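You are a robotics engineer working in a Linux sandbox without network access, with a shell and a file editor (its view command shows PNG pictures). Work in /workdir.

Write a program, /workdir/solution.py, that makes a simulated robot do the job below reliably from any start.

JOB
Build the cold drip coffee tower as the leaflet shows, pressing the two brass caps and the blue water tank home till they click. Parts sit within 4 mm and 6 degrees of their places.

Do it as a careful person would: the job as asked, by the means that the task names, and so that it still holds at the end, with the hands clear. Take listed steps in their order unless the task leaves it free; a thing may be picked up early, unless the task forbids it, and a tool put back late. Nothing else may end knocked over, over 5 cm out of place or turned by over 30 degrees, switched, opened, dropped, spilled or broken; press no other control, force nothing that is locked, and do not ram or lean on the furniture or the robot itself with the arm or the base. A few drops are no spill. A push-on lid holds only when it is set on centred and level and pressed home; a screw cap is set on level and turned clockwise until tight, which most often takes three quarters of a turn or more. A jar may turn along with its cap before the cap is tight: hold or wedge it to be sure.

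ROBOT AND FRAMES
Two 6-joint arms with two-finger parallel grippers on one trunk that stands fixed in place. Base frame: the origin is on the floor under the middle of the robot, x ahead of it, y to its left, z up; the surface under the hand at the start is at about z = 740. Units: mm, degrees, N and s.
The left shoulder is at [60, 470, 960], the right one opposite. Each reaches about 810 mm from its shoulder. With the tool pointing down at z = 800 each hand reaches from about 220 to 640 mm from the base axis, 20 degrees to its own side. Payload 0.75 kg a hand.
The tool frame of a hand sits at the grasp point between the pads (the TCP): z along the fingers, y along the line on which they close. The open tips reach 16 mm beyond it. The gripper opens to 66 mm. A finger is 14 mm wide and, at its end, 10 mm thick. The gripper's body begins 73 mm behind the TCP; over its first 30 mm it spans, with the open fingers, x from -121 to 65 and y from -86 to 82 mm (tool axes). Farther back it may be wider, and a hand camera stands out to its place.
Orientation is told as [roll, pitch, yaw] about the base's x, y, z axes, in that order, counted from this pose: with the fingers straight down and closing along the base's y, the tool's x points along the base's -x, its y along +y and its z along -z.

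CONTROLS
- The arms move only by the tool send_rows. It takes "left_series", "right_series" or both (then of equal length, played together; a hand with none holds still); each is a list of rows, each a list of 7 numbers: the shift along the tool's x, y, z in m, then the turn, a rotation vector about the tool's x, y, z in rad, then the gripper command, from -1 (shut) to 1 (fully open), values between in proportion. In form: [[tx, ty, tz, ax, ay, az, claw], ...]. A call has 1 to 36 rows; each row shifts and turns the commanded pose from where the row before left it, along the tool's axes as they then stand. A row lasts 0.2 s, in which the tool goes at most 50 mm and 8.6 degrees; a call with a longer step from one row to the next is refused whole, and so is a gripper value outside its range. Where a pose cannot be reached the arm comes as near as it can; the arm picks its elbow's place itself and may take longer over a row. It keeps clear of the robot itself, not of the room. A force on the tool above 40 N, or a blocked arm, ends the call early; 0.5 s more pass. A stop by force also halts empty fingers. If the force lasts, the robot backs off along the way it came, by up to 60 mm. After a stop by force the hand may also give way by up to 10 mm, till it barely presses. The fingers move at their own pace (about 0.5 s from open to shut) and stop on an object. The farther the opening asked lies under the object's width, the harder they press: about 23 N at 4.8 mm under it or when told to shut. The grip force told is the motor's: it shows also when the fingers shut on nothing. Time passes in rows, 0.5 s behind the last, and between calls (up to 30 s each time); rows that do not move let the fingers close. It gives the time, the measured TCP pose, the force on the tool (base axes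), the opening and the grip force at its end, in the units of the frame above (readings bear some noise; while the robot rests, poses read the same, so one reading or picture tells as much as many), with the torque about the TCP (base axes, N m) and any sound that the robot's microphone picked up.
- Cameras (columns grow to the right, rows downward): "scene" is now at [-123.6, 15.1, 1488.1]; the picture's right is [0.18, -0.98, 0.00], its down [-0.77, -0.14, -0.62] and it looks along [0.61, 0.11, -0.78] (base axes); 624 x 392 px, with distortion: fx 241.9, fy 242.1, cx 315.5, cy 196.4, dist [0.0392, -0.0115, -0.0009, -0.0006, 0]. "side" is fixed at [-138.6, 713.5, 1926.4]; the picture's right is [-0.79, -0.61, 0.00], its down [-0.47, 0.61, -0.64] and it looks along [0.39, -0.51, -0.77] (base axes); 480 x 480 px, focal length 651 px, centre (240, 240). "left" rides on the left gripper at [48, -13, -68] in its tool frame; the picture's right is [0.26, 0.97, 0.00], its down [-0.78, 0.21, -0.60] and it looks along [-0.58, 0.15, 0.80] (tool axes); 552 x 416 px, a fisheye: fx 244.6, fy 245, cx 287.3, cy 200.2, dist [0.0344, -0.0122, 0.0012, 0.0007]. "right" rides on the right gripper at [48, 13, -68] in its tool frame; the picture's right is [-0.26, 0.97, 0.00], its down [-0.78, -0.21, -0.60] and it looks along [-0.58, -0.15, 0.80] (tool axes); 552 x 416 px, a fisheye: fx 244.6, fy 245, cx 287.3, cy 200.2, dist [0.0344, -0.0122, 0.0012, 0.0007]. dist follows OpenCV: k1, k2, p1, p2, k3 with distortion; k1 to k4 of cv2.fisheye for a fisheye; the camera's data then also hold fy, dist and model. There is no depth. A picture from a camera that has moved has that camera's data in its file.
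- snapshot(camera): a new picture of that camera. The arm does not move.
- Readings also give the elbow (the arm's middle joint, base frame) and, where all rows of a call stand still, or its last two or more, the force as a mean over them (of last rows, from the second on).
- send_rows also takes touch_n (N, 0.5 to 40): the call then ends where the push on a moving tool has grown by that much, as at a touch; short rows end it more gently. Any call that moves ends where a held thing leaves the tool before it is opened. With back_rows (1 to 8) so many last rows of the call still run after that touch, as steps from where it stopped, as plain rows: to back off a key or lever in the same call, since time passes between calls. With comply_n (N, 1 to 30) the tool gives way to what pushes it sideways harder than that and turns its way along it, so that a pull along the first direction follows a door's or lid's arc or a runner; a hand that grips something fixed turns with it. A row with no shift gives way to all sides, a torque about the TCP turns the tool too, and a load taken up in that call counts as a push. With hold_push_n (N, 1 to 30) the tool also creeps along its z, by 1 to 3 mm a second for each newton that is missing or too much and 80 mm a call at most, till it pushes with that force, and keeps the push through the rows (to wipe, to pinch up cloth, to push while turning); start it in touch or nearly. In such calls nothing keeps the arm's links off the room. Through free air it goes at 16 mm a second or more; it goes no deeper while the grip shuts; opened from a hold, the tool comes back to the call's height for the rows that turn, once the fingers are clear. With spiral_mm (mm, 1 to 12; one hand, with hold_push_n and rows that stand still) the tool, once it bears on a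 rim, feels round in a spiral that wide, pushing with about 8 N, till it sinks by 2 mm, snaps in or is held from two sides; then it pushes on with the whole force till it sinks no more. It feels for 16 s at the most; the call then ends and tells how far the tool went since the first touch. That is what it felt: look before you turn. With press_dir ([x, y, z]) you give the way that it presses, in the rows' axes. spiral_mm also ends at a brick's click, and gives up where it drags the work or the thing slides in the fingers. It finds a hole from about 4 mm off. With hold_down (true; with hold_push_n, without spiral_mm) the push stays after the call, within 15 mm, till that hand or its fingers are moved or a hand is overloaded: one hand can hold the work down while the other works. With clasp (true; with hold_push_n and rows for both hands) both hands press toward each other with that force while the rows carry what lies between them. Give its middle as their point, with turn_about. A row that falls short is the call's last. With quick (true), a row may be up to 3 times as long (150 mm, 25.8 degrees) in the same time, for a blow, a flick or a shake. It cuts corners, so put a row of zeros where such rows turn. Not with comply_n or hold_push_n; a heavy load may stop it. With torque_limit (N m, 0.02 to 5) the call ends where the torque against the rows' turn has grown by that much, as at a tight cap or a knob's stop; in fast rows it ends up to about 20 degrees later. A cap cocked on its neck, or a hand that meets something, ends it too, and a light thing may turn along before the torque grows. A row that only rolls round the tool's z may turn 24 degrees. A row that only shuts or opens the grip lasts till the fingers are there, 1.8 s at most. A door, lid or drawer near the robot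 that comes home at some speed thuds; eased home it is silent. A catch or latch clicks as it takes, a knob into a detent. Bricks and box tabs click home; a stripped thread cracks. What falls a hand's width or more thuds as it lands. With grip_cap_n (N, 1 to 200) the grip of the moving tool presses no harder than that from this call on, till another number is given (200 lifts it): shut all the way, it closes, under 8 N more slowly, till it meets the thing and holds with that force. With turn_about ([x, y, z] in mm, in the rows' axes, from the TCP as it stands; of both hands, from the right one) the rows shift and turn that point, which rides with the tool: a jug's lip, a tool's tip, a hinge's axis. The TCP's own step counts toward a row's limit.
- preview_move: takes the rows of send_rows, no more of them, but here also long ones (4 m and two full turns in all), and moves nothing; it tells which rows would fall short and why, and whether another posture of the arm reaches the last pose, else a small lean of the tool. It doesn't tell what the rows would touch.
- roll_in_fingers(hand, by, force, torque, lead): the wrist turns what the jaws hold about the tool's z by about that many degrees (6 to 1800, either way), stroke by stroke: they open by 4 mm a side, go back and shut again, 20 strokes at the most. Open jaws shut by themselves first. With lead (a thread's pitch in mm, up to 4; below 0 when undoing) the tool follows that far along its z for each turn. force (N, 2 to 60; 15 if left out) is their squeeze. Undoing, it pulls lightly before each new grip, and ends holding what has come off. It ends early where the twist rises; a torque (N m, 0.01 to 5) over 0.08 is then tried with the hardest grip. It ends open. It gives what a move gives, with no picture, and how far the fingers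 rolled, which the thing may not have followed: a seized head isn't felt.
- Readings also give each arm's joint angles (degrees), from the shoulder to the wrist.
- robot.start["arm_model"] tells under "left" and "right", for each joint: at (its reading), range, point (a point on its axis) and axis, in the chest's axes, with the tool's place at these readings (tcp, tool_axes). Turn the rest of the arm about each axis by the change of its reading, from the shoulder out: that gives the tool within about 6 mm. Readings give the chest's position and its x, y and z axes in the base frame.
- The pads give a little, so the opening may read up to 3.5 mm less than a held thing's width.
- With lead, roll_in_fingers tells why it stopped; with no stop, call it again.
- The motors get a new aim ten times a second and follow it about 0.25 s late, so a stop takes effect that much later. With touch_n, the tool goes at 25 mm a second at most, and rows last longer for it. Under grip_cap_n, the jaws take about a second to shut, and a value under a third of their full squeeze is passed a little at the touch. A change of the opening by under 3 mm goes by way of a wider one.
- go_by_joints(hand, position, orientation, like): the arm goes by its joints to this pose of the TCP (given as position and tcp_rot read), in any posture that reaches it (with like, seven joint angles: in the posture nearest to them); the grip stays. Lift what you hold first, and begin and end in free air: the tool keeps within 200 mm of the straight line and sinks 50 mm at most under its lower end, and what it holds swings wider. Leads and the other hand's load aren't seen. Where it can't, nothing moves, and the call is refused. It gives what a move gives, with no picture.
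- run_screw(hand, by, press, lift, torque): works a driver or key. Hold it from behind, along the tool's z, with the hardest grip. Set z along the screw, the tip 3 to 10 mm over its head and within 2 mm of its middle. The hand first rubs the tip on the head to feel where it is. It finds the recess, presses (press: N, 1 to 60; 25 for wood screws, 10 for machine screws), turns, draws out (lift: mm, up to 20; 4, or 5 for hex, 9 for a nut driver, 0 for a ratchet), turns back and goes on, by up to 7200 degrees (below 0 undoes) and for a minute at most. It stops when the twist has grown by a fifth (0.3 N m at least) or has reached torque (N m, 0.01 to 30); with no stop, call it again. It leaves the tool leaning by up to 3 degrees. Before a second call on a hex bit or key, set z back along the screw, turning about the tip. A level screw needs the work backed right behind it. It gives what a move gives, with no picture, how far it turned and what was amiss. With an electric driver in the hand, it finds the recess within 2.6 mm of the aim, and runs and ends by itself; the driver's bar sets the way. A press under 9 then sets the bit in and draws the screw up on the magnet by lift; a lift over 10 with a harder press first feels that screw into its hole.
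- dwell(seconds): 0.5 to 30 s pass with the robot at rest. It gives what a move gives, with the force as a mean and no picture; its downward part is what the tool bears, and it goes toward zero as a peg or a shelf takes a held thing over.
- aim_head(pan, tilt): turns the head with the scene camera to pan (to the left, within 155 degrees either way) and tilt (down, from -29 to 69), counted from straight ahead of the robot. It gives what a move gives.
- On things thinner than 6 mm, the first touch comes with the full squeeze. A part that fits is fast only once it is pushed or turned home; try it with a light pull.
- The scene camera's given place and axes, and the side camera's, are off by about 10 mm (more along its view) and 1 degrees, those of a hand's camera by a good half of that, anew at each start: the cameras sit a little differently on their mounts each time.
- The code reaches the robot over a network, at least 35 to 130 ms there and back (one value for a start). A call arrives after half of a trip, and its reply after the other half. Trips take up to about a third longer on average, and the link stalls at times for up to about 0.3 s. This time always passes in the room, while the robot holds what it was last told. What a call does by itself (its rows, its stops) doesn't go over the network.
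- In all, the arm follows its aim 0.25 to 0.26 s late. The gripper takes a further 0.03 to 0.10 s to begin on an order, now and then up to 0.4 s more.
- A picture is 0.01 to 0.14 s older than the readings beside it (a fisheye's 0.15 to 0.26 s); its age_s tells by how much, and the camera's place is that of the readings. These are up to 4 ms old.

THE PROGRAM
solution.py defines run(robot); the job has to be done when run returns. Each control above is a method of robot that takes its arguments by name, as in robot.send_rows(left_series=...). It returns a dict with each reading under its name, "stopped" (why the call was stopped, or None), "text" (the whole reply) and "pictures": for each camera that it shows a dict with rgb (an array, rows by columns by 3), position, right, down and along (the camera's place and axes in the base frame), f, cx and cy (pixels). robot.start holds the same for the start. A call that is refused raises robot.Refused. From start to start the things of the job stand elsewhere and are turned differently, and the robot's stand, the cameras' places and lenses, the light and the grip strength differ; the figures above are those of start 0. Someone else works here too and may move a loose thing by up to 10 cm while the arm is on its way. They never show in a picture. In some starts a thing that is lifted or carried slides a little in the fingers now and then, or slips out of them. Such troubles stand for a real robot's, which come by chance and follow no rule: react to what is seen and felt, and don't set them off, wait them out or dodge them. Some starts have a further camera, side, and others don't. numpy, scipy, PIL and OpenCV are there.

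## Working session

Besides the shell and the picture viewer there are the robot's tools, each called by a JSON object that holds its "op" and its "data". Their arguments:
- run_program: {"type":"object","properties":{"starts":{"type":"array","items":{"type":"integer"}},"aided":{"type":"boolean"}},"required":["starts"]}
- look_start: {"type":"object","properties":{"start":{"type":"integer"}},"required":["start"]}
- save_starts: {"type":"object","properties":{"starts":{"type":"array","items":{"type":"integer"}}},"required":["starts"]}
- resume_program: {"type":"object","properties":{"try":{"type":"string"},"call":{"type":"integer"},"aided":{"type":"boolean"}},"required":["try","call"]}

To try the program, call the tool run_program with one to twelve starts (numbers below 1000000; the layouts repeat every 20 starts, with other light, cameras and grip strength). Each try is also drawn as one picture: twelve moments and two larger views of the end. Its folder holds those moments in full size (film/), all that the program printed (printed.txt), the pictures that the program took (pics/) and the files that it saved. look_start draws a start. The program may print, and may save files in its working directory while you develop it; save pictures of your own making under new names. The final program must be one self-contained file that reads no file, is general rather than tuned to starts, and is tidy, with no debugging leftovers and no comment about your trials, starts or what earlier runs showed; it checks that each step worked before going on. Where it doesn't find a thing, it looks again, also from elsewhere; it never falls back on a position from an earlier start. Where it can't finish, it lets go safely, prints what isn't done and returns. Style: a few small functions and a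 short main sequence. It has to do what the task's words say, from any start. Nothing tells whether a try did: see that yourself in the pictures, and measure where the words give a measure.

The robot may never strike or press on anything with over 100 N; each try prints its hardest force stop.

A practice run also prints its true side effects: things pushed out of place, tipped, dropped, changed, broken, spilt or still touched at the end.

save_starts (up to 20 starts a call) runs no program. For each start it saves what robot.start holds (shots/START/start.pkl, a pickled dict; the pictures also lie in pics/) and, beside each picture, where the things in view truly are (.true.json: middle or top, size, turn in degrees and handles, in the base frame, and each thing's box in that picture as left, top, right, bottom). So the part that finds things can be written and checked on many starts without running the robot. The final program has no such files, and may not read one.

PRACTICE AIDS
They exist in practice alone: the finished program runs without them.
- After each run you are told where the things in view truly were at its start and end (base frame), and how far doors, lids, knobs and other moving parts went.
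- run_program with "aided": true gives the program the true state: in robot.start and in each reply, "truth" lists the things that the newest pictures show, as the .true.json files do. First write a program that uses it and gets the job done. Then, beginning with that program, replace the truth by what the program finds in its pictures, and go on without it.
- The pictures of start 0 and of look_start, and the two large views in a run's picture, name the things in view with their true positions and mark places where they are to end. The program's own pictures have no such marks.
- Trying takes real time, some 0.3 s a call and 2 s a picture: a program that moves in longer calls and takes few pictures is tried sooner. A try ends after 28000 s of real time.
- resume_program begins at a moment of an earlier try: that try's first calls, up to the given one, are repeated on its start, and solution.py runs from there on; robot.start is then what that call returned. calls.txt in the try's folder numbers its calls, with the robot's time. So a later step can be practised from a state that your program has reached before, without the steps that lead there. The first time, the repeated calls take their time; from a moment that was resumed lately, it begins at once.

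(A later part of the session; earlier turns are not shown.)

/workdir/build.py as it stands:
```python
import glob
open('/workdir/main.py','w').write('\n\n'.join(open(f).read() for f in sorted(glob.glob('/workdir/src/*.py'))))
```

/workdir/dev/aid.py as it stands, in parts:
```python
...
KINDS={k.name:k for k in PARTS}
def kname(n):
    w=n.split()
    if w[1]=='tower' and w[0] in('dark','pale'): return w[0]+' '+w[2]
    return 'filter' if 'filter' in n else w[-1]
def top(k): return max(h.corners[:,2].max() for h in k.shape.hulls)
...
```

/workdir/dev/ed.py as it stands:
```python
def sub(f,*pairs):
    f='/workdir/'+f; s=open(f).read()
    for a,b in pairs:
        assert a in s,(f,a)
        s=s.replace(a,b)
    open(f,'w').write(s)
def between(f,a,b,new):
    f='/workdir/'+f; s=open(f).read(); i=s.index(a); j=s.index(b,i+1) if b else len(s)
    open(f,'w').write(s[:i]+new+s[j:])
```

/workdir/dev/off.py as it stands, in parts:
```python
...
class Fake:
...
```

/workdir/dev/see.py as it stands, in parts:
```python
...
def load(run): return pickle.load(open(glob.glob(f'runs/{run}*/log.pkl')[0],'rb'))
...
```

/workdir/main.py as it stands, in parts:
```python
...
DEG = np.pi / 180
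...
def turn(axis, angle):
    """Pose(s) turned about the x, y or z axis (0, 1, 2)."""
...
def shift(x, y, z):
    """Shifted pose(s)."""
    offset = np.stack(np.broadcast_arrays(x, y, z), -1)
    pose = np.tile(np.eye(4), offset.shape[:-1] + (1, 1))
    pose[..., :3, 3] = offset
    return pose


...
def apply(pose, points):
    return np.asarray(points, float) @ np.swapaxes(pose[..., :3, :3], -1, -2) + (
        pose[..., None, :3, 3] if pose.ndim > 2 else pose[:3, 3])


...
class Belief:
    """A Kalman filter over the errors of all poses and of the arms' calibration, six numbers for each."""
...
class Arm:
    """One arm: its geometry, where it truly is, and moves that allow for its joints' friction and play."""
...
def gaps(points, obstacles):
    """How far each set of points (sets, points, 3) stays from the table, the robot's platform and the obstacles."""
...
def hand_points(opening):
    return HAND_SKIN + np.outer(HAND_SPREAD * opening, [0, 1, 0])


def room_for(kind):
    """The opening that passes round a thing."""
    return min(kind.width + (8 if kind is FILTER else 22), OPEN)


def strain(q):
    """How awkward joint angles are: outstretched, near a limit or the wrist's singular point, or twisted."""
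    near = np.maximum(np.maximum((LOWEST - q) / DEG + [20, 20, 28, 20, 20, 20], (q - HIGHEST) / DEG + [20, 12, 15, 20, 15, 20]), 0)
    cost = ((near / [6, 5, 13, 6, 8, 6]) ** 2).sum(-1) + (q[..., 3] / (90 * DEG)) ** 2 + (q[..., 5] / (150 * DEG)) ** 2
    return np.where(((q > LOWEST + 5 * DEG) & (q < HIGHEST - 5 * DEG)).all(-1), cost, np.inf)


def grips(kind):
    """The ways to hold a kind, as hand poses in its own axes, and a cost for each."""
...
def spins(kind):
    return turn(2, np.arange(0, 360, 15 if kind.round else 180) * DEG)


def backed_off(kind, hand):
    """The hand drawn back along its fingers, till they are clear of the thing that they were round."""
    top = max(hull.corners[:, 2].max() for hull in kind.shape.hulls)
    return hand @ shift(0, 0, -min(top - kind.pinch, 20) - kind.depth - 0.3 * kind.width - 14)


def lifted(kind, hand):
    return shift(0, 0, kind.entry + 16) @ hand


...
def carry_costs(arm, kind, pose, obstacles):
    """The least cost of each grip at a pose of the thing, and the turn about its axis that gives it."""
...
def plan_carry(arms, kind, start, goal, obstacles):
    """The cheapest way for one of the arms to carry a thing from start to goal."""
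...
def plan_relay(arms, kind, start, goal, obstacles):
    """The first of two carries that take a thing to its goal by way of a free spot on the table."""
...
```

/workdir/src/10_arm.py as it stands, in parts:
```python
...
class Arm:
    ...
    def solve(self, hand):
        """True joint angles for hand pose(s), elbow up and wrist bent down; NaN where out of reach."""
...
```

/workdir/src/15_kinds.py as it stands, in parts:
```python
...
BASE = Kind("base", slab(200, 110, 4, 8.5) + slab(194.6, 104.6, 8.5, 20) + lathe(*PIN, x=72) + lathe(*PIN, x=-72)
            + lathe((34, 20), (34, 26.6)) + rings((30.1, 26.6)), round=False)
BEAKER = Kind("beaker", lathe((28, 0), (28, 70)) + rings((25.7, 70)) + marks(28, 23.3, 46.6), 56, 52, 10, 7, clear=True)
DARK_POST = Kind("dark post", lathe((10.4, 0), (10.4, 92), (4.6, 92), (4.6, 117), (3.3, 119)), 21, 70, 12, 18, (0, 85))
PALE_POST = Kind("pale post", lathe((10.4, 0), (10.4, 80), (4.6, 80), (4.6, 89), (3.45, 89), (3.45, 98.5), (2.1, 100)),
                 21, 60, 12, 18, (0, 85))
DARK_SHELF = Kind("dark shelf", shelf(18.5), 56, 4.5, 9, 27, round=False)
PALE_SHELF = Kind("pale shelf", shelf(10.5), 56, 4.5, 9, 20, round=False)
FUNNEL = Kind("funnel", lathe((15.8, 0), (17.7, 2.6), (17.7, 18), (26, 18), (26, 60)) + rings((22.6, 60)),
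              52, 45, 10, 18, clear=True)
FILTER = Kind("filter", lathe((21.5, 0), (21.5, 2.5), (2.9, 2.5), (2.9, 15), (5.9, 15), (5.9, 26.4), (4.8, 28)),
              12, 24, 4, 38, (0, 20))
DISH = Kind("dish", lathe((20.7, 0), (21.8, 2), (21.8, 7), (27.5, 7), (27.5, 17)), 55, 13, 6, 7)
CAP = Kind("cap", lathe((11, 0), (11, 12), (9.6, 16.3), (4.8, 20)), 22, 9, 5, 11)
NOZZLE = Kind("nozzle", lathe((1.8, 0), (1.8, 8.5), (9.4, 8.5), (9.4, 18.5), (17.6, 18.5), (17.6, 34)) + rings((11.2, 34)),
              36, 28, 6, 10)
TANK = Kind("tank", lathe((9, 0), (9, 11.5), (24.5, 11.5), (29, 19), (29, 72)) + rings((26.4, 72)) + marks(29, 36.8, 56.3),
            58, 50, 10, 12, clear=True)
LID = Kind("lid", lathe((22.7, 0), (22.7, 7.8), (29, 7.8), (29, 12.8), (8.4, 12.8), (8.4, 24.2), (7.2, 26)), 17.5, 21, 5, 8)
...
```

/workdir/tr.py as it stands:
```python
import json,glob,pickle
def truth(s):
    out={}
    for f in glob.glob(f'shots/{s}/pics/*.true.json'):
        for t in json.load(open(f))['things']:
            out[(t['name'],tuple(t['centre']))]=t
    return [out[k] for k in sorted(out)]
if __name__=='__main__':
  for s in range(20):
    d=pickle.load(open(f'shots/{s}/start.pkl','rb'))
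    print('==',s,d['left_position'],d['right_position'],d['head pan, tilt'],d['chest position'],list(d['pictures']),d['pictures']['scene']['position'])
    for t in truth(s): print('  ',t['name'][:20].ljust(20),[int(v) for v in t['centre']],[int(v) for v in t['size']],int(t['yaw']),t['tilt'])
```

```bash
cd /workdir; cat > dev/pl.sh <<'E'
#!/bin/bash
# pl.sh RUN FROM_PATTERN [n lines]
grep -v "stops so far" runs/$1/printed.txt | sed -e 's/\[ */[/g; s/  */ /g; s/ \]/]/g; s/est-true/e/; s/jump/j/' | grep -m${4:-1} -A${3:-40} -- "$2" | cut -c1-175
E
chmod +x dev/pl.sh; dev/pl.sh 018_start13 "== cap" 140 | grep -v "^L.* take"
```

```text
== cap 407
L203 c423 run r j 3.9/0.1 | cap 0.65/141 e [0.6 -0.2 -0.1] lean 0.1/0 foot 237 off [-3.2 -0.2 25.] mis 3.2 op 20.4 F [12.8 11.8 2.9]
L204 c424 run l j 0.4/0.1 | cap 0.51/25 e [-0.1 -0.9 1.6] lean 0.1/0 foot 237 off [-4. 0. 26.8] mis 4.0 d 248
L205 c426 line_up r j 0.3/0.1 | cap 0.66/142 e [-0.7 -1.6 2.3] lean 0.3/0 foot 228 off [-0.4 0.5 18.4] mis 0.6 op 20.4 F [9.9 10. 1.5]
L206 c427 line_up l j 0.6/0.0 | cap 0.64/30 e [-0.3 -1.2 1.5] lean 0.3/0 foot 228 off [0.1 0.3 17.6] mis 0.3 d 248
L207 c429 enter r j 0.3/0.1 | cap 0.63/141 e [0.1 -1.1 2.7] lean 0.6/0 foot 214 off [0.4 0. 4.8] mis 0.4 op 20.4 F [12.3 9.4 1.6]
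L208 c430 enter l j 0.4/0.0 | cap 0.18/25 e [0. -1.1 3.8] lean 0.6/0 foot 213 off [0.4 0.1 5.] mis 0.4 d 252
 TEXT 431 heard: snap
L209 c432 run r j 0.8/0.1 | cap 0.54/112 e [-0.1 -1.5 1.7] lean 1.3/0 foot 210 off [0.2 -0. -0.2] mis 0.5 op 20.4 F [11.6 10.9 4.5]
L210 c433 run l j 0.2/0.1 | cap 0.39/16 e [-0.2 -1.5 1.9] lean 1.3/0 foot 210 off [0. 0.1 -0.] mis 0.4 d 253
L211 c435 press r j 0.4/0.0 | cap 0.54/113 e [-0.5 -1.1 1.5] lean 1.2/0 foot 210 off [-0.6 -0. -0.3] mis 0.8 op 20.4 F [7.4 7.5 6.8]
L212 c436 press l j 0.2/0.0 | cap 0.47/14 e [-0.5 -1.1 1.6] lean 1.2/0 foot 210 off [-0.6 0. -0.3] mis 0.9 d 254
L213 c438 press r j 0.3/0.0 | cap 0.55/112 e [-0.1 -0.9 1.6] lean 1.2/0 foot 210 off [-1.6 0.1 -0.2] mis 1.8 op 20.4 F [0.7 1.2 12.4]
L214 c439 press l j 0.2/0.0 | cap 0.47/14 e [-0. -0.9 1.6] lean 1.2/0 foot 210 off [-1.6 0.1 -0.3] mis 1.8 d 254
L215 c441 press r j 0.4/0.0 | cap 0.53/112 e [0.7 -0.7 1.7] lean 1.0/1 foot 210 off [-2.4 -0. -0.1] mis 2.5 op 20.4 F [1.4 1.2 20.2]
L216 c442 press l j 0.3/0.0 | cap 0.36/14 e [0.7 -0.7 1.7] lean 1.1/1 foot 210 off [-2.3 -0. -0.1] mis 2.4 d 254
L217 c444 press r j 0.3/0.0 | cap 0.57/119 e [1.2 0.7 -0.1] lean 0.8/2 foot 210 off [-3.3 0.1 -1.9] mis 3.3 op 20.7 F [-1.5 -1.2 23.]
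L218 c445 press l j 0.2/0.0 | cap 0.37/13 e [1.2 0.7 -0.1] lean 0.8/2 foot 210 off [-3.2 0.1 -2.] mis 3.2 d 255
L219 c447 press r j 0.2/0.1 | cap 0.60/123 e [1.4 0.7 0.] lean 0.9/2 foot 210 off [-3.9 -0.6 -1.8] mis 3.9 op 20.7 F [-2.1 -2.7 30.7]
L220 c448 press l j 0.2/0.0 | cap 0.43/17 e [1.5 0.8 -0.] lean 0.9/2 foot 210 off [-3.8 -0.6 -1.9] mis 3.9 d 256
 STOPPED 449 send_rows stopped in row 3 (right hand): the force on the tool passed its limit at 40 N (the readings are from after the stop); the commanded pose is now the me
 TEXT 449 stopped in row 3 (right hand): the force on the tool passed its limit at 40 N (the readings are from after the stop); the commanded pose is now the measured one
L221 c451 press r j 0.2/0.0 | cap 0.59/125 e [1.7 0.6 0.1] lean 1.4/2 foot 210 off [-3.8 -0.8 -0.8] mis 4.3 op 20.7 F [2.6 1.6 0.6]
L222 c452 press l j 0.2/0.0 | cap 0.50/17 e [1.7 0.7 -0.] lean 1.4/2 foot 210 off [-3.7 -0.8 -0.9] mis 4.2 d 256
L223 c454 press r j 0.2/0.0 | cap 0.60/125 e [1.4 0.2 1.] lean 1.6/2 foot 210 off [-4.2 -0.8 -0.8] mis 4.9 op 20.7 F [-3.1 -4.4 3.7]
L224 c455 press l j 0.1/0.0 | cap 0.55/17 e [1.4 0.3 1.] lean 1.6/2 foot 210 off [-4.2 -0.8 -0.9] mis 4.8 d 256
L225 c457 press r j 0.2/0.0 | cap 0.59/125 e [1.4 1.1 0.9] lean 1.9/2 foot 210 off [-4.2 -0.8 -1.] mis 5.2 op 20.7 F [4.8 3.9 16.8]
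L226 c458 press l j 0.1/0.0 | cap 0.50/17 e [1.4 1.1 0.8] lean 1.9/2 foot 210 off [-4.2 -0.9 -1.] mis 5.1 d 256
L227 c462 run l j 0.2/0.1 | cap 0.50/44 e [2.1 -3.2 0.4] lean 1.6/0 foot 210 off [-1.3 -2.3 -1.5] mis 3.3 d 256
L228 c463 run r j 1.0/0.1 | cap 0.69/106 e [0.7 -0.8 1.2] lean 1.4/0 foot 210 off [-0.1 0. -0.6] mis 0.5 op 43.4 F [0.9 0.9 -5.8]
L229 c464 run l j 0.1/0.0 | cap 0.49/46 e [1.2 -0.4 1.4] lean 0.0/0 foot 210 off [0.4 -0.2 -0.5] mis 0.4 d 253
== cap 464
L236 c484 run r j 4.1/0.3 | cap 0.66/138 e [0.5 -0. 1.9] lean 0.4/1 foot 236 off [-0.9 7.3 26.1] mis 7.4 op 20.6 F [-1.4 -1.3 1.6]
L237 c485 run l j 4.2/0.9 | cap 0.29/26 e [0.5 -0.1 1.9] lean 0.4/1 foot 236 off [-1. 7.3 26.2] mis 7.3 d 257
L238 c489 line_up r j 1.0/0.1 | cap 0.68/138 e [1. 0. 1.2] lean 0.3/0 foot 225 off [0. 0.6 14.5] mis 0.6 op 20.6 F [-4.8 -6.9 -1.5]
L239 c490 line_up l j 1.1/0.2 | cap 0.45/25 e [1.2 1.2 1.1] lean 0.1/0 foot 225 off [-0.3 0.5 14.4] mis 0.6 d 251
L240 c492 enter r j 0.4/0.1 | cap 0.66/138 e [1.2 1. 1.] lean 0.4/0 foot 214 off [-0.1 0.7 3.3] mis 0.7 op 20.6 F [1.4 1.3 3.2]
L241 c493 enter l j 0.4/0.1 | cap 0.40/24 e [1.2 1. 1.1] lean 0.3/0 foot 214 off [-0.2 0.7 3.4] mis 0.7 d 253
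 TEXT 494 heard: snap
L242 c495 run r j 0.3/0.0 | cap 0.61/115 e [1.7 0.6 1.6] lean 0.3/0 foot 210 off [-1. 0.5 -0.1] mis 1.1 op 20.6 F [5.4 8.4 14.5]
L243 c496 run l j 0.2/0.0 | cap 0.28/13 e [1.6 0.6 1.6] lean 0.3/0 foot 210 off [-0.9 0.5 -0.1] mis 1.0 d 254
L244 c498 press r j 0.1/0.0 | cap 0.62/115 e [1.4 0.5 1.5] lean 0.4/0 foot 210 off [-0.6 0.4 -0.2] mis 0.7 op 20.6 F [-1.2 0.4 14.4]
L245 c499 press l j 0.2/0.0 | cap 0.33/13 e [1.4 0.4 1.6] lean 0.4/0 foot 210 off [-0.6 0.4 -0.2] mis 0.7 d 254
L246 c501 press r j 0.1/0.0 | cap 0.59/115 e [1.3 1.2 1.4] lean 0.4/0 foot 210 off [-0.4 0.5 -0.4] mis 0.6 op 20.6 F [-1.7 -1.2 21.5]
L247 c502 press l j 0.2/0.0 | cap 0.19/14 e [1.3 1.2 1.4] lean 0.4/0 foot 210 off [-0.3 0.5 -0.4] mis 0.6 d 254
L248 c504 press r j 0.5/0.1 | cap 0.66/127 e [2.5 2.3 -1.] lean 0.7/1 foot 210 off [-0.4 0.6 -2.8] mis 0.8 op 20.7 F [-3.3 -3.9 24.3]
L249 c505 press l j 0.2/0.0 | cap 0.00/0 e [2.5 2.3 -1.] lean 0.7/1 foot 210 off [-0.4 0.6 -2.8] mis 0.8 d 255
L250 c507 press r j 0.3/0.1 | cap 0.62/126 e [2.2 2.3 -0.5] lean 0.7/1 foot 210 off [-0.3 0.4 -2.3] mis 0.5 op 20.6 F [-4.6 -6.5 30.8]
L251 c508 press l j 0.2/0.0 | cap 0.00/0 e [2.2 2.3 -0.5] lean 0.7/1 foot 210 off [-0.3 0.4 -2.4] mis 0.5 d 255
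 STOPPED 509 send_rows stopped in row 3 (right hand): the force on the tool passed its limit at 41 N (the readings are from after the stop); the commanded pose is now the me
 TEXT 509 stopped in row 3 (right hand): the force on the tool passed its limit at 41 N (the readings are from after the stop); the commanded pose is now the measured one
L252 c511 press r j 0.0/0.0 | cap 0.62/126 e [2.4 2.4 0.4] lean 0.4/1 foot 210 off [-0.6 0.5 -1.4] mis 0.8 op 20.6 F [-0.6 -1.5 -1.8]
L253 c512 press l j 0.2/0.0 | cap 0.38/13 e [2.4 2.4 0.4] lean 0.5/1 foot 210 off [-0.6 0.5 -1.4] mis 0.8 d 255
L254 c514 press r j 0.1/0.0 | cap 0.63/126 e [2.2 2.3 0.6] lean 0.5/1 foot 210 off [-0.4 0.4 -1.3] mis 0.5 op 20.6 F [3. 3.5 7.6]
L255 c515 press l j 0.1/0.0 | cap 0.00/0 e [2.2 2.3 0.6] lean 0.5/1 foot 210 off [-0.4 0.4 -1.3] mis 0.5 d 255
L256 c517 press r j 0.1/0.0 | cap 0.62/126 e [2.2 2.1 0.7] lean 0.5/1 foot 210 off [-0.3 0.5 -1.2] mis 0.5 op 20.6 F [2.7 5.9 18.2]
L257 c518 press l j 0.1/0.0 | cap 0.00/0 e [2.2 2.1 0.7] lean 0.5/1 foot 210 off [-0.3 0.5 -1.2] mis 0.5 d 255
L258 c520 press r j 0.1/0.0 | cap 0.61/126 e [2. 2. 0.8] lean 0.5/1 foot 210 off [-0.1 0.4 -1.1] mis 0.4 op 20.6 F [1.2 -0.7 21.5]
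L259 c521 press l j 0.1/0.0 | cap 0.00/0 e [2. 2. 0.8] lean 0.5/1 foot 210 off [-0.1 0.4 -1.1] mis 0.4 d 255
L260 c525 run l j 0.1/0.0 | cap 0.47/55 e [2.3 1.7 2.3] lean 0.5/0 foot 210 off [-0.8 0.1 0.4] mis 0.9 d 255
L261 c526 run r j 1.1/0.1 | cap 0.73/116 e [1.6 1.2 2.1] lean 0.6/0 foot 210 off [-0.1 -0.1 0.2] mis 0.1 op 43.7 F [-7.5 -10.6 -4.2]
L262 c527 run l j 0.1/0.0 | cap 0.49/56 e [1.7 1.6 2.3] lean 0.0/0 foot 210 off [-0.4 -0.1 0.4] mis 0.5 d 254
== nozzle 527
L269 c544 run r j 4.5/0.2 | nozzle 0.82/198 e [0.5 -0.1 1.3] lean 0.4/1 foot 215 off [0.6 3.9 23.8] mis 3.9 op 35.2 F [8.7 10.4 1.9]
L270 c545 run l j 1.0/0.4 | nozzle 0.62/68 e [0.4 -0.1 1.3] lean 0.3/1 foot 215 off [0.6 3.9 23.8] mis 3.9 d 255
L271 c548 line_up r j 0.2/0.1 | nozzle 0.83/198 e [0.9 -0.9 2.] lean 0.3/1 foot 202 off [0.3 0.4 12.6] mis 0.5 op 35.2 F [10.8 13.2 2.8]
L272 c549 line_up l j 0.9/0.1 | nozzle 0.70/51 e [1.1 0.5 1.] lean 0.8/1 foot 203 off [0.1 0.2 11.5] mis 0.2 d 256
L273 c551 enter r j 0.2/0.0 | nozzle 0.86/198 e [0.8 -0.4 2.] lean 0.5/0 foot 194 off [-0.7 0.4 3.5] mis 0.8 op 35.2 F [9.9 11.6 1.3]
L274 c552 enter l j 0.4/0.1 | nozzle 0.79/47 e [0.9 -0.1 1.4] lean 0.7/0 foot 194 off [-0.9 0.3 2.9] mis 1.0 d 260
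L275 c554 run r j 0.3/0.0 | nozzle 0.84/198 e [1.3 -0.2 0.6] lean 0.2/0 foot 191 off [-1.4 0.4 0.2] mis 1.5 op 35.2 F [10.7 11.7 2.7]
L276 c555 run l j 0.3/0.1 | nozzle 0.74/27 e [1.5 0.1 0.1] lean 0.4/0 foot 191 off [-1.6 0.3 -0.3] mis 1.7 d 262
L277 c559 run l j 0.2/0.0 | nozzle 0.72/65 e [1.8 0.1 1.2] lean 0.5/0 foot 191 off [-1.9 0.5 -0.2] mis 1.9 d 262
L278 c560 run r j 1.6/0.1 | nozzle 0.89/118 e [1.4 -0.2 0.9] lean 0.2/0 foot 191 off [-1.5 0.5 -0.5] mis 1.6 op 58.1 F [1.2 0.6 -5.3]
L279 c561 run l j 0.2/0.1 | nozzle 0.73/65 e [0.9 0.3 1.5] lean 0.2/0 foot 191 off [-1.2 -0.2 0.1] mis 1.3 d 261
== tank 561
L284 c574 run r j 3.1/0.3 | tank 0.74/592 e [1.4 0.8 0.4] lean 0.1/0 foot 244 off [-0.8 -3.4 29.5] mis 3.5 op 56.9 F [11.4 13.3 5.]
L285 c575 run l j 1.5/0.5 | tank 0.52/207 e [1.1 0.3 0.7] lean 0.3/0 foot 244 off [-1.2 -3.3 30.7] mis 3.5 d 256
L286 c577 line_up r j 0.3/0.1 | tank 0.76/593 e [0.4 0.4 2.] lean 0.0/0 foot 230 off [0.4 -0.2 17.] mis 0.5 op 57.0 F [10. 13.8 3.8]
L287 c578 line_up l j 0.3/0.0 | tank 0.52/225 e [0.5 0.5 1.8] lean 0.1/0 foot 230 off [0.7 -0.3 16.7] mis 0.8 d 258
L288 c580 enter r j 0.7/0.0 | tank 0.77/593 e [0.4 0.4 1.] lean 0.2/0 foot 218 off [0.6 -0.3 3.9] mis 0.7 op 57.0 F [10.5 11.5 2.2]
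L289 c581 enter l j 0.4/0.0 | tank 0.52/221 e [0.5 0.4 1.2] lean 0.3/0 foot 218 off [0.8 -0.4 3.9] mis 0.9 d 263
L290 c583 run r j 0.5/0.1 | tank 0.77/593 e [0.5 -0.7 0.6] lean 0.6/0 foot 215 off [0.9 -0.4 1.3] mis 1.0 op 57.0 F [7.5 10. 3.5]
L291 c584 run l j 0.3/0.0 | tank 0.53/219 e [0.7 -0.5 0.8] lean 1.1/0 foot 215 off [1.5 -0.6 1.5] mis 1.7 d 264
 TEXT 585 heard: snap
L292 c586 press r j 0.6/0.1 | tank 0.76/592 e [1. 0.5 0.8] lean 0.5/0 foot 214 off [-0.1 -0.3 0.5] mis 0.3 op 57.0 F [0. -2.2 1.4]
L293 c587 press l j 0.2/0.0 | tank 0.52/219 e [1.1 0.6 1.1] lean 0.8/0 foot 215 off [0.1 -0.4 0.8] mis 0.4 d 265
L294 c589 press r j 0.3/0.0 | tank 0.78/592 e [0.8 0.6 1.9] lean 0.4/0 foot 214 off [-0.2 -0.1 0.6] mis 0.2 op 57.0 F [8. 9.1 17.]
L295 c590 press l j 0.1/0.0 | tank 0.54/220 e [0.9 0.6 2.] lean 0.6/0 foot 214 off [-0. -0.1 0.8] mis 0.1 d 265
L296 c592 press r j 0.3/0.0 | tank 0.77/592 e [0.7 0.2 1.9] lean 0.3/0 foot 214 off [-0.7 -0.1 0.7] mis 0.7 op 57.0 F [2.6 1. 19.5]
L297 c593 press l j 0.1/0.0 | tank 0.56/221 e [1.7 0.2 2.] lean 0.5/0 foot 214 off [-0.6 -0.1 0.9] mis 0.6 d 265
L298 c595 press r j 0.4/0.0 | tank 0.76/593 e [1.5 0.8 1.7] lean 0.2/0 foot 214 off [-1.3 0. 0.6] mis 1.3 op 57.0 F [2.7 4.1 27.8]
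L299 c596 press l j 0.2/0.0 | tank 0.52/216 e [1.5 0.8 2.1] lean 0.4/0 foot 214 off [-1.2 -0. 1.] mis 1.2 d 265
L300 c598 press r j 0.2/0.0 | tank 0.78/593 e [1.3 0.7 1.8] lean 0.2/0 foot 214 off [-1.6 0. 0.6] mis 1.6 op 57.0 F [5.8 7.4 36.8]
L301 c599 press l j 0.1/0.0 | tank 0.56/214 e [1.3 0.6 2.2] lean 0.3/0 foot 214 off [-1.6 0. 1.] mis 1.6 d 265
 STOPPED 600 send_rows stopped in row 3 (right hand): the force on the tool passed its limit at 40 N (the readings are from after the stop); the commanded pose is now the me
 TEXT 600 stopped in row 3 (right hand): the force on the tool passed its limit at 40 N (the readings are from after the stop); the commanded pose is now the measured one
L302 c602 press r j 0.1/0.0 | tank 0.78/592 e [1. 0.9 1.8] lean 0.2/0 foot 214 off [-2.4 -0. 1.7] mis 2.4 op 57.0 F [-4.3 -3.7 -4.]
L303 c603 press l j 0.2/0.0 | tank 0.52/213 e [0.9 0.7 2.3] lean 0.4/0 foot 215 off [-2.4 -0.1 2.3] mis 2.4 d 265
L304 c605 press r j 0.1/0.0 | tank 0.77/592 e [1. 0.3 1.9] lean 0.2/0 foot 214 off [-2.9 -0.3 1.9] mis 2.9 op 57.0 F [-1.4 -2. 4.5]
L305 c606 press l j 0.1/0.0 | tank 0.52/215 e [1. 0.3 2.1] lean 0.2/0 foot 214 off [-2.9 -0.3 2.1] mis 2.9 d 265
L306 c608 press r j 0.1/0.0 | tank 0.77/592 e [1.1 0.4 2.5] lean 0.1/0 foot 214 off [-2.8 -0.3 1.5] mis 2.8 op 57.0 F [3.1 3.9 15.8]
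L307 c609 press l j 0.1/0.0 | tank 0.54/216 e [1.1 0.4 2.7] lean 0.2/0 foot 214 off [-2.8 -0.4 1.8] mis 2.9 d 265
L308 c613 run l j 0.0/0.0 | tank 0.57/301 e [1.6 -0.2 1.6] lean 0.3/0 foot 215 off [-2.4 -0.5 1.7] mis 2.4 d 265
L309 c614 run r j 1.2/0.0 | tank 0.68/393 e [1.1 0.2 1.8] lean 0.1/0 foot 215 off [-2.2 -0.1 1.9] mis 2.2 d 193
L310 c615 run l j 0.2/0.0 | tank 0.56/301 e [1.6 1.2 1.6] lean 0.2/0 foot 215 off [-0.9 0.1 1.8] mis 0.9 d 264
== lid 615
L317 c633 run l j 6.4/0.3 | lid 0.63/290 e [2.5 -1.2 -0.4] lean 1.2/2 foot 325 off [5.9 -1.4 44.9] mis 6.3 op 16.4 F [10.1 -16.4 4.6]
L318 c634 run r j 5.4/0.4 | lid 0.68/163 e [0.8 0.7 1.7] lean 1.6/2 foot 325 off [8.5 -1. 47.] mis 9.2 d 194
L319 c638 line_up l j 0.5/0.2 | lid 0.64/287 e [1.6 1.8 1.3] lean 0.5/0 foot 298 off [1.9 1.1 19.7] mis 2.2 op 16.4 F [8.4 -11.9 2.4]
L320 c639 line_up r j 1.0/0.1 | lid 0.68/169 e [0.5 1.2 0.5] lean 0.3/0 foot 299 off [1.5 1.3 18.9] mis 2.0 d 194
L321 c641 line_up l j 0.5/0.0 | lid 0.65/290 e [1.1 1.1 0.5] lean 0.6/1 foot 299 off [0.5 -0.1 20.] mis 0.5 op 16.4 F [10.5 -16.5 4.]
L322 c642 line_up r j 0.4/0.1 | lid 0.68/164 e [1.3 0.9 0.3] lean 0.6/1 foot 299 off [0.2 -0.1 19.7] mis 0.3 d 194
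L323 c644 enter l j 0.3/0.1 | lid 0.65/291 e [1.9 1. 0.8] lean 0.9/1 foot 285 off [-1. -0.2 6.3] mis 1.0 op 16.4 F [9.3 -14.6 2.5]
L324 c645 enter r j 0.2/0.0 | lid 0.63/159 e [1.7 0.9 0.4] lean 0.7/1 foot 285 off [-1. -0. 5.8] mis 1.0 d 198
```

View /workdir/runs/018_start13/film.png

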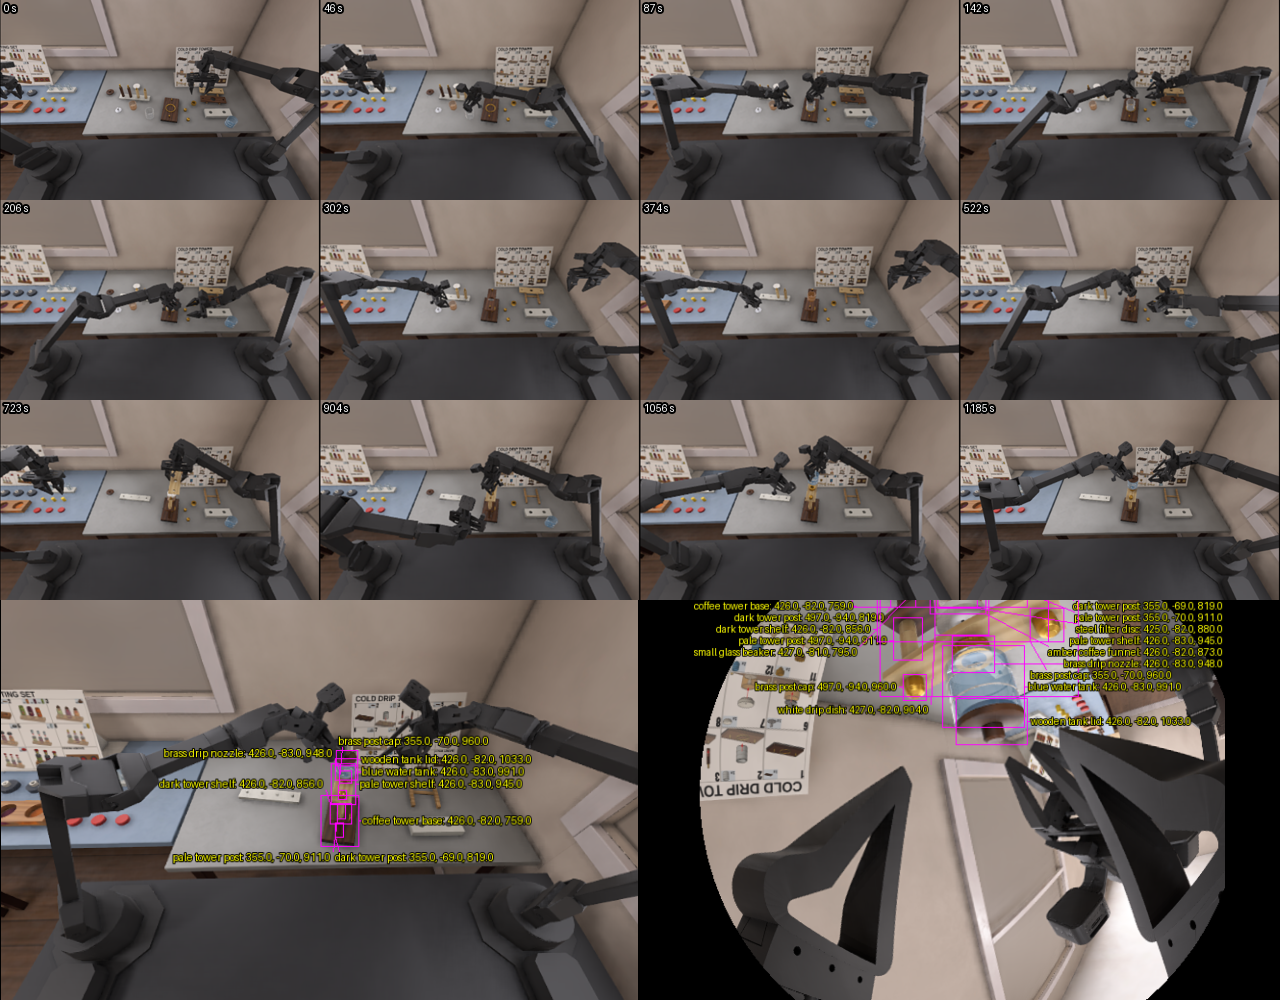

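```bash
cd /workdir; dev/pl.sh 018_start1 "== dark post" 75 | tail -n +22 | head -32 | cut -c1-150; for s in 2 3 8 13; do echo; echo $s; grep -h "heard\|STOPPED\|^==" runs/018_start$s/printed.txt | cut -c1-40 | tr '\n' ';' | sed 's/  */ /g'; done
```

```text
L44 c96 take l j 0.7/0.1 | dark post 0.83/344 e [1.9 -0.5 0.5] lean 0.0/0 foot 12 rel [-1.4 -0.5 1.1] [0.2 -0.1 -0.4] op 43.0 F [-15.8 4.7 0.5]
L45 c99 take l j 1.1/0.2 | dark post 0.48/319 e [2.8 -1.2 12.2] lean 1.4/0 foot 26 rel [-0.5 -0.1 0.2] [0.2 -1.8 0.1] op 19.6 F [0.9 0. -4.5]
L46 c102 run l j 5.7/0.3 | dark post 0.48/319 e [1.2 -0.7 14.1] lean 1.1/1 foot 34 off [1.5 3.3 28.7] mis 3.7 op 19.7 F [2.8 -1.4 4.5]
L47 c103 run r j 2.5/0.3 | dark post 0.71/55 e [1.2 0.1 14.4] lean 0.2/1 foot 34 off [0.4 1.4 29.1] mis 1.5 d 256
L48 c107 line_up l j 0.8/0.2 | dark post 0.40/324 e [0.8 -0.1 14.8] lean 0.5/0 foot 29 off [-0.2 1. 23.5] mis 1.1 op 19.7 F [3.2 -0.2 4.4]
L49 c108 line_up r j 0.3/0.1 | dark post 0.71/54 e [1. -0.3 14.7] lean 0.5/0 foot 29 off [-0. 1.3 23.4] mis 1.3 d 259
L50 c110 line_up l j 0.3/0.0 | dark post 0.37/324 e [0.7 -0.1 15.] lean 0.3/0 foot 29 off [-0.1 0.7 23.7] mis 0.7 op 19.7 F [1.7 1.4 4.7]
L51 c111 line_up r j 0.2/0.0 | dark post 0.70/54 e [0.8 -0.2 14.8] lean 0.3/0 foot 28 off [0.1 0.9 23.4] mis 0.9 d 258
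L52 c115 line_up l j 0.3/0.0 | dark post 0.38/322 e [0.8 -0.2 15.5] lean 0.4/1 foot 28 off [0.1 1. 23.1] mis 1.0 op 19.7 F [4.4 -0.4 5.1]
L53 c116 line_up r j 0.2/0.0 | dark post 0.71/54 e [0.8 -0.2 15.4] lean 0.4/1 foot 28 off [0.1 1. 23.1] mis 1.0 d 258
L54 c119 line_up l j 0.2/0.0 | dark post 0.38/318 e [1.4 -0.8 15.6] lean 0.2/1 foot 27 off [-0.5 0.3 23.2] mis 0.6 op 19.7 F [2.8 0.8 3.9]
L55 c120 line_up r j 0.2/0.0 | dark post 0.71/54 e [1.6 -1. 15.4] lean 0.3/1 foot 27 off [-0.3 0.6 23.] mis 0.7 d 258
L56 c122 enter l j 0.2/0.0 | dark post 0.43/315 e [1.5 -0.7 14.9] lean 1.1/0 foot 20 off [1.7 2.6 15.5] mis 3.2 op 19.5 F [2. 2. 11.6]
L57 c123 enter r j 0.1/0.0 | dark post 0.73/53 e [1.1 -0.3 15.9] lean 0.6/0 foot 20 off [1.2 1.7 15.6] mis 2.1 d 261
L58 c128 line_up l j 0.4/0.0 | dark post 0.39/317 e [0.9 -0.8 15.6] lean 0.2/0 foot 27 off [0.3 1. 23.2] mis 1.0 op 19.5 F [3. 0.5 5.1]
L59 c129 line_up r j 0.1/0.0 | dark post 0.70/54 e [0.8 -0.7 15.5] lean 0.1/0 foot 27 off [0.2 0.8 23.2] mis 0.8 d 258
L60 c131 enter l j 0.2/0.0 | dark post 0.41/319 e [1.2 -0.8 15.2] lean 0.7/0 foot 20 off [1.6 2.1 15.9] mis 2.7 op 19.7 F [2.5 2. 13.8]
L61 c132 enter r j 0.1/0.0 | dark post 0.71/53 e [0.9 -0.5 15.2] lean 0.3/0 foot 20 off [1.2 1.4 15.9] mis 1.8 d 261
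L62 c135 line_up l j 0.1/0.0 | dark post 0.42/319 e [0.7 -0.4 16.3] lean 0.7/1 foot 28 off [0.5 1.1 24.] mis 1.2 op 19.7 F [5.4 -0.5 4.6]
L63 c136 line_up r j 0.1/0.0 | dark post 0.73/54 e [0.5 -0.2 16.2] lean 0.4/1 foot 27 off [0.4 0.7 23.9] mis 0.8 d 257
L64 c138 enter l j 0.2/0.0 | dark post 0.41/316 e [1.2 -0.6 15.5] lean 1.1/0 foot 20 off [1.8 2.2 16.2] mis 3.0 op 19.6 F [2.3 2.9 15.9]
L65 c139 enter r j 0.1/0.0 | dark post 0.72/53 e [0.8 -0.2 15.5] lean 0.7/1 foot 20 off [1.4 1.4 16.3] mis 2.0 d 260
L66 c143 line_up l j 0.4/0.0 | dark post 0.41/314 e [0.6 -0.4 16.4] lean 0.5/1 foot 26 off [0.4 0.9 23.2] mis 1.0 op 19.3 F [2.9 2.8 4.1]
L67 c144 line_up r j 0.1/0.0 | dark post 0.70/54 e [1.4 -0.2 16.4] lean 0.3/1 foot 26 off [0.2 0.5 23.1] mis 0.6 d 258
L68 c146 enter l j 0.1/0.0 | dark post 0.41/314 e [1.1 -0.6 15.9] lean 0.6/0 foot 20 off [1.6 1.8 16.6] mis 2.4 op 19.4 F [1.9 2.6 13.5]
L69 c147 enter r j 0.1/0.0 | dark post 0.72/52 e [0.7 -0.3 16.] lean 0.2/0 foot 20 off [1.2 1. 16.7] mis 1.6 d 260
L70 c150 line_up l j 0.3/0.0 | dark post 0.37/313 e [0.7 -0.2 17.4] lean 0.3/1 foot 27 off [0.2 0.5 24.1] mis 0.6 op 19.2 F [4.2 0.1 5.2]
L71 c151 line_up r j 0.0/0.0 | dark post 0.71/52 e [1.5 -0.1 17.3] lean 0.2/1 foot 26 off [0.1 0.2 24.] mis 0.2 d 257
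L72 c153 enter l j 0.2/0.0 | dark post 0.37/325 e [1.3 -0.7 16.6] lean 0.7/0 foot 20 off [1.8 2. 17.3] mis 2.7 op 19.6 F [1.6 4.4 14.8]
L73 c154 enter r j 0.0/0.0 | dark post 0.71/52 e [1. -0.4 16.6] lean 0.4/1 foot 20 off [1.4 1.1 17.3] mis 1.8 d 260
Traceback (most recent call last):
 File "solution.py", line 5, in run

2
== beaker 20;== dark post 58;== dark post 90;== dark shelf 161;== funnel 191;== filter 226;
3
== beaker 20;== dark post 46;== dark post 85;== dark shelf 167;== funnel 203;== filter 231;== dish 293;== pale post 325;== pale post 359;== pale shelf 390;== cap 425; TEXT 457 heard: snap; STOPPED 463 send_rows stopped in row 4; TEXT 464 heard: pop;== cap 484;
8
== beaker 20;== dark post 48;== dark post 84;== dark shelf 146;== funnel 177;== filter 226;== dish 270;== pale post 305;== pale post 344;== pale shelf 380;== cap 422; TEXT 450 heard: snap; STOPPED 468 send_rows stopped in row 4; TEXT 468 heard: pop; TEXT 472 heard: snap;== cap 483;
13
== beaker 20;== dark post 51;== dark post 85;== dark shelf 119;== funnel 154;== filter 189;== dish 258;== pale post 295;== pale post 339;== pale shelf 375;== cap 407; TEXT 431 heard: snap; STOPPED 449 send_rows stopped in row 3;== cap 464; TEXT 494 heard: snap; STOPPED 509 send_rows stopped in row 3;== nozzle 527;== tank 561; TEXT 585 heard: snap; STOPPED 600 send_rows stopped in row 3;== lid 615;
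```

```bash
cd /workdir
python3 - <<'E'
import sys; sys.path[:0]=['dev']
from ed import *
sub('src/15_kinds.py',("12, 24, 4, 38, (0, 20))","12, 24, 4, 28, (0, 30))"))
E
python3 build.py
cat > dev/p1.py <<'E'
from off import *
from tr import truth
from aid import KINDS,kname,top
import time
STEPS=[(BEAKER,0,20),(DARK_POST,72,20),(DARK_POST,-72,20),(DARK_SHELF,0,112),(FUNNEL,0,103),(FILTER,0,136),(DISH,0,156),(PALE_POST,72,121),(PALE_POST,-72,121),(PALE_SHELF,0,201),(CAP,72,210),(CAP,-72,210),(NOZZLE,0,191),(TANK,0,215),(LID,0,280)]
def layout(s):
    out=[]
    for t in truth(s):
        k=KINDS[kname(t['name'])]; P=shift(*t['centre'])@turn(2,t['yaw']*DEG)@turn(1,t['tilt']*DEG)@shift(0,0,-top(k)/2)
        out.append([k,P])
    return out
if __name__=='__main__':
  for s in map(int,sys.argv[1:]):
    b=Belief(); st=pickle.load(open(f'shots/{s}/start.pkl','rb')); arms=[Arm(Fake(st),h,b) for h in('left','right')]
    L=layout(s); base=[P for k,P in L if k is BASE][0]; done=[]; line=''; t0=time.time(); L0=[list(e) for e in L]
    for k,x,z in STEPS:
        c=[e for e in L if e[0] is k and not any(e is d for d in done)]
        if not c: line+=f' {k.name}:unseen'; continue
        goal=base@shift(x,0,z); obs=lambda e:[(o[0].shape,o[1]) for o in L if o is not e and not (k is FILTER and o[0] is FUNNEL)]
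        r,e=min(((plan_carry(arms,k,e[1],goal,obs(e)),e) for e in c),key=lambda p:p[0].cost); n=f' {k.name[0]}{k.name[-3:]}:'
        if r.cost>12:
            rr=plan_relay(arms,k,e[1],goal,obs(e)); line+=n+f'{r.cost:.0f}>R{rr.cost:.0f}'
            if not rr.arm and not r.arm: line+='!!(take %s now, %s early, put %s)'%tuple('/'.join('%.0f'%carry_costs(a,k,P,o)[0].min() for a in arms) for P,o in((e[1],obs(e)),(e[1],[(o[0].shape,o[1]) for o in L0 if o[1] is not e[1]]),(goal,obs(e))))+str(e[1][:2,3])
        e[1]=goal; done.append(e)
    print(s,line,round(time.time()-t0),flush=True)
E
(python3 dev/p1.py 0 1 2 3 4 5 6 7 8 9 > v/p1a.txt 2>&1 &  python3 dev/p1.py 10 11 12 13 14 15 16 17 18 19 > v/p1b.txt 2>&1; wait); cat v/p1a.txt v/p1b.txt
```

```text
0  dish:inf>Rinf!!(take inf/inf now, 2/3 early, put 1/1)[535.   8.] 30
1  30
2  dost:inf>R0 32
3  dost:inf>R0 ccap:inf>Rinf!!(take inf/inf now, inf/3 early, put 4/2)[588. -44.] 47
4  dost:inf>R2 dish:inf>Rinf!!(take inf/inf now, inf/inf early, put 1/1)[634. -44.] post:inf>R2 llid:inf>R1 76
5  bker:inf>Rinf!!(take inf/inf now, inf/inf early, put inf/0)[642.  23.] dost:inf>R1 fter:inf>R0 post:inf>R0 llid:inf>R1 81
6  39
7  fter:inf>R0 dish:inf>Rinf!!(take inf/inf now, inf/inf early, put 1/1)[638.  61.] 40
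8  19
9  fter:inf>R0 39
10  31
11  dish:inf>Rinf!!(take inf/inf now, inf/inf early, put 1/1)[592. -13.] 29
12  bker:inf>Rinf!!(take inf/inf now, inf/inf early, put 0/0)[665.  59.] 31
13  29
14  pelf:inf>Rinf!!(take inf/1 now, inf/1 early, put 0/1)[ 572. -359.] 29
15  dost:inf>R0 post:inf>R0 57
16  fter:inf>Rinf!!(take inf/inf now, inf/inf early, put 0/0)[679. 181.] dish:inf>Rinf!!(take inf/inf now, inf/inf early, put 1/1)[600.  53.] 32
17  dost:inf>R0 fter:inf>R0 post:inf>Rinf!!(take inf/inf now, inf/inf early, put inf/0)[708.  76.] ccap:inf>Rinf!!(take inf/inf now, inf/inf early, put inf/3)[604.   5.] llid:inf>R1 51
18  ccap:16>R20 50
19  dost:inf>R0 fnel:inf>Rinf!!(take inf/inf now, inf/inf early, put 0/0)[637.   6.] fter:inf>R0 48
```

```bash
cd /workdir; cat > dev/p2.py <<'E'
from p1 import *
def why(s,name,xy):
    b=Belief(); st=pickle.load(open(f'shots/{s}/start.pkl','rb')); arms=[Arm(Fake(st),h,b) for h in('left','right')]
    L=layout(s); k=KINDS[name]; e=min([e for e in L if e[0] is k],key=lambda e:norm(e[1][:2,3]-xy)); O=[o for o in L if o is not e]
    for arm in arms:
        hands=(e[1]@spins(k)@grips(k)[0][:,None]).reshape(-1,4,4); stn=np.stack([hands,backed_off(k,hands),lifted(k,hands)],1); c=np.nan_to_num(strain(arm.solve(stn)).mean(-1),nan=np.inf,posinf=np.inf); ok=np.isfinite(c)
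        line=f'{s} {name} {arm.name} d {norm(e[1][:2,3]-arm.shoulder[:2]):.0f} n {ok.sum()}'
        if ok.any():
            pts=np.float32(apply(stn[ok].reshape(-1,4,4),hand_points(room_for(k)))); G=np.array([gaps(pts,[]).reshape(-1,3).min(1)]+[gaps(pts+[0,0,200],[(o[0].shape,shift(0,0,200)@o[1])]).reshape(-1,3).min(1) for o in O]); nm=['table']+[o[0].name for o in O]
            for i in np.argsort(-G.min(0))[:2]: line+=f' | tilt {np.degrees(np.arccos(-hands[ok][i][2,2])):.0f} c {c[ok][i]:.0f} '+' '.join(f'{nm[j]}:{G[j,i]:.0f}' for j in np.argsort(G[:,i])[:2])
        print(line)
if __name__=='__main__':
  for a in((4,'dish',(634,-44)),(5,'beaker',(642,23)),(7,'dish',(638,61)),(11,'dish',(592,-13)),(12,'beaker',(665,59)),(16,'filter',(679,181)),(16,'dish',(600,53)),(17,'pale post',(708,76)),(17,'cap',(604,5)),(19,'funnel',(637,6))): why(*a)
E
python3 dev/p2.py; python3 -c "
import pickle
d=pickle.load(open('shots/1/start.pkl','rb')); print(d['arm_model']['right']['range'])"
```

```text
4 dish left d 771 n 0
4 dish right d 715 n 0
5 beaker left d 734 n 0
5 beaker right d 763 n 0
7 dish left d 708 n 2 | tilt 55 c 4 beaker:-26 table:4 | tilt 55 c 4 table:-31 beaker:-24
7 dish right d 785 n 0
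11 dish left d 719 n 0
11 dish right d 701 n 15 | tilt 45 c 2 base:-0 beaker:3 | tilt 50 c 2 base:-4 table:4
12 beaker left d 731 n 0
12 beaker right d 804 n 0
16 filter left d 683 n 1 | tilt 30 c 1 pale post:2 dark post:13
16 filter right d 898 n 0
16 dish left d 682 n 45 | tilt 35 c 0 pale post:-0 table:4 | tilt 40 c 0 pale post:-4 table:4
16 dish right d 752 n 0
17 pale post left d 758 n 0
17 pale post right d 847 n 0
17 cap left d 716 n 0
17 cap right d 722 n 0
19 funnel left d 740 n 0
19 funnel right d 748 n 0
[[-175.0, 175.0], [-104.0, 70.0], [0.0, 0.0], [2.0, 178.0], [-175.0, 175.0], [-105.0, 126.0], [-175.0, 175.0]]
```

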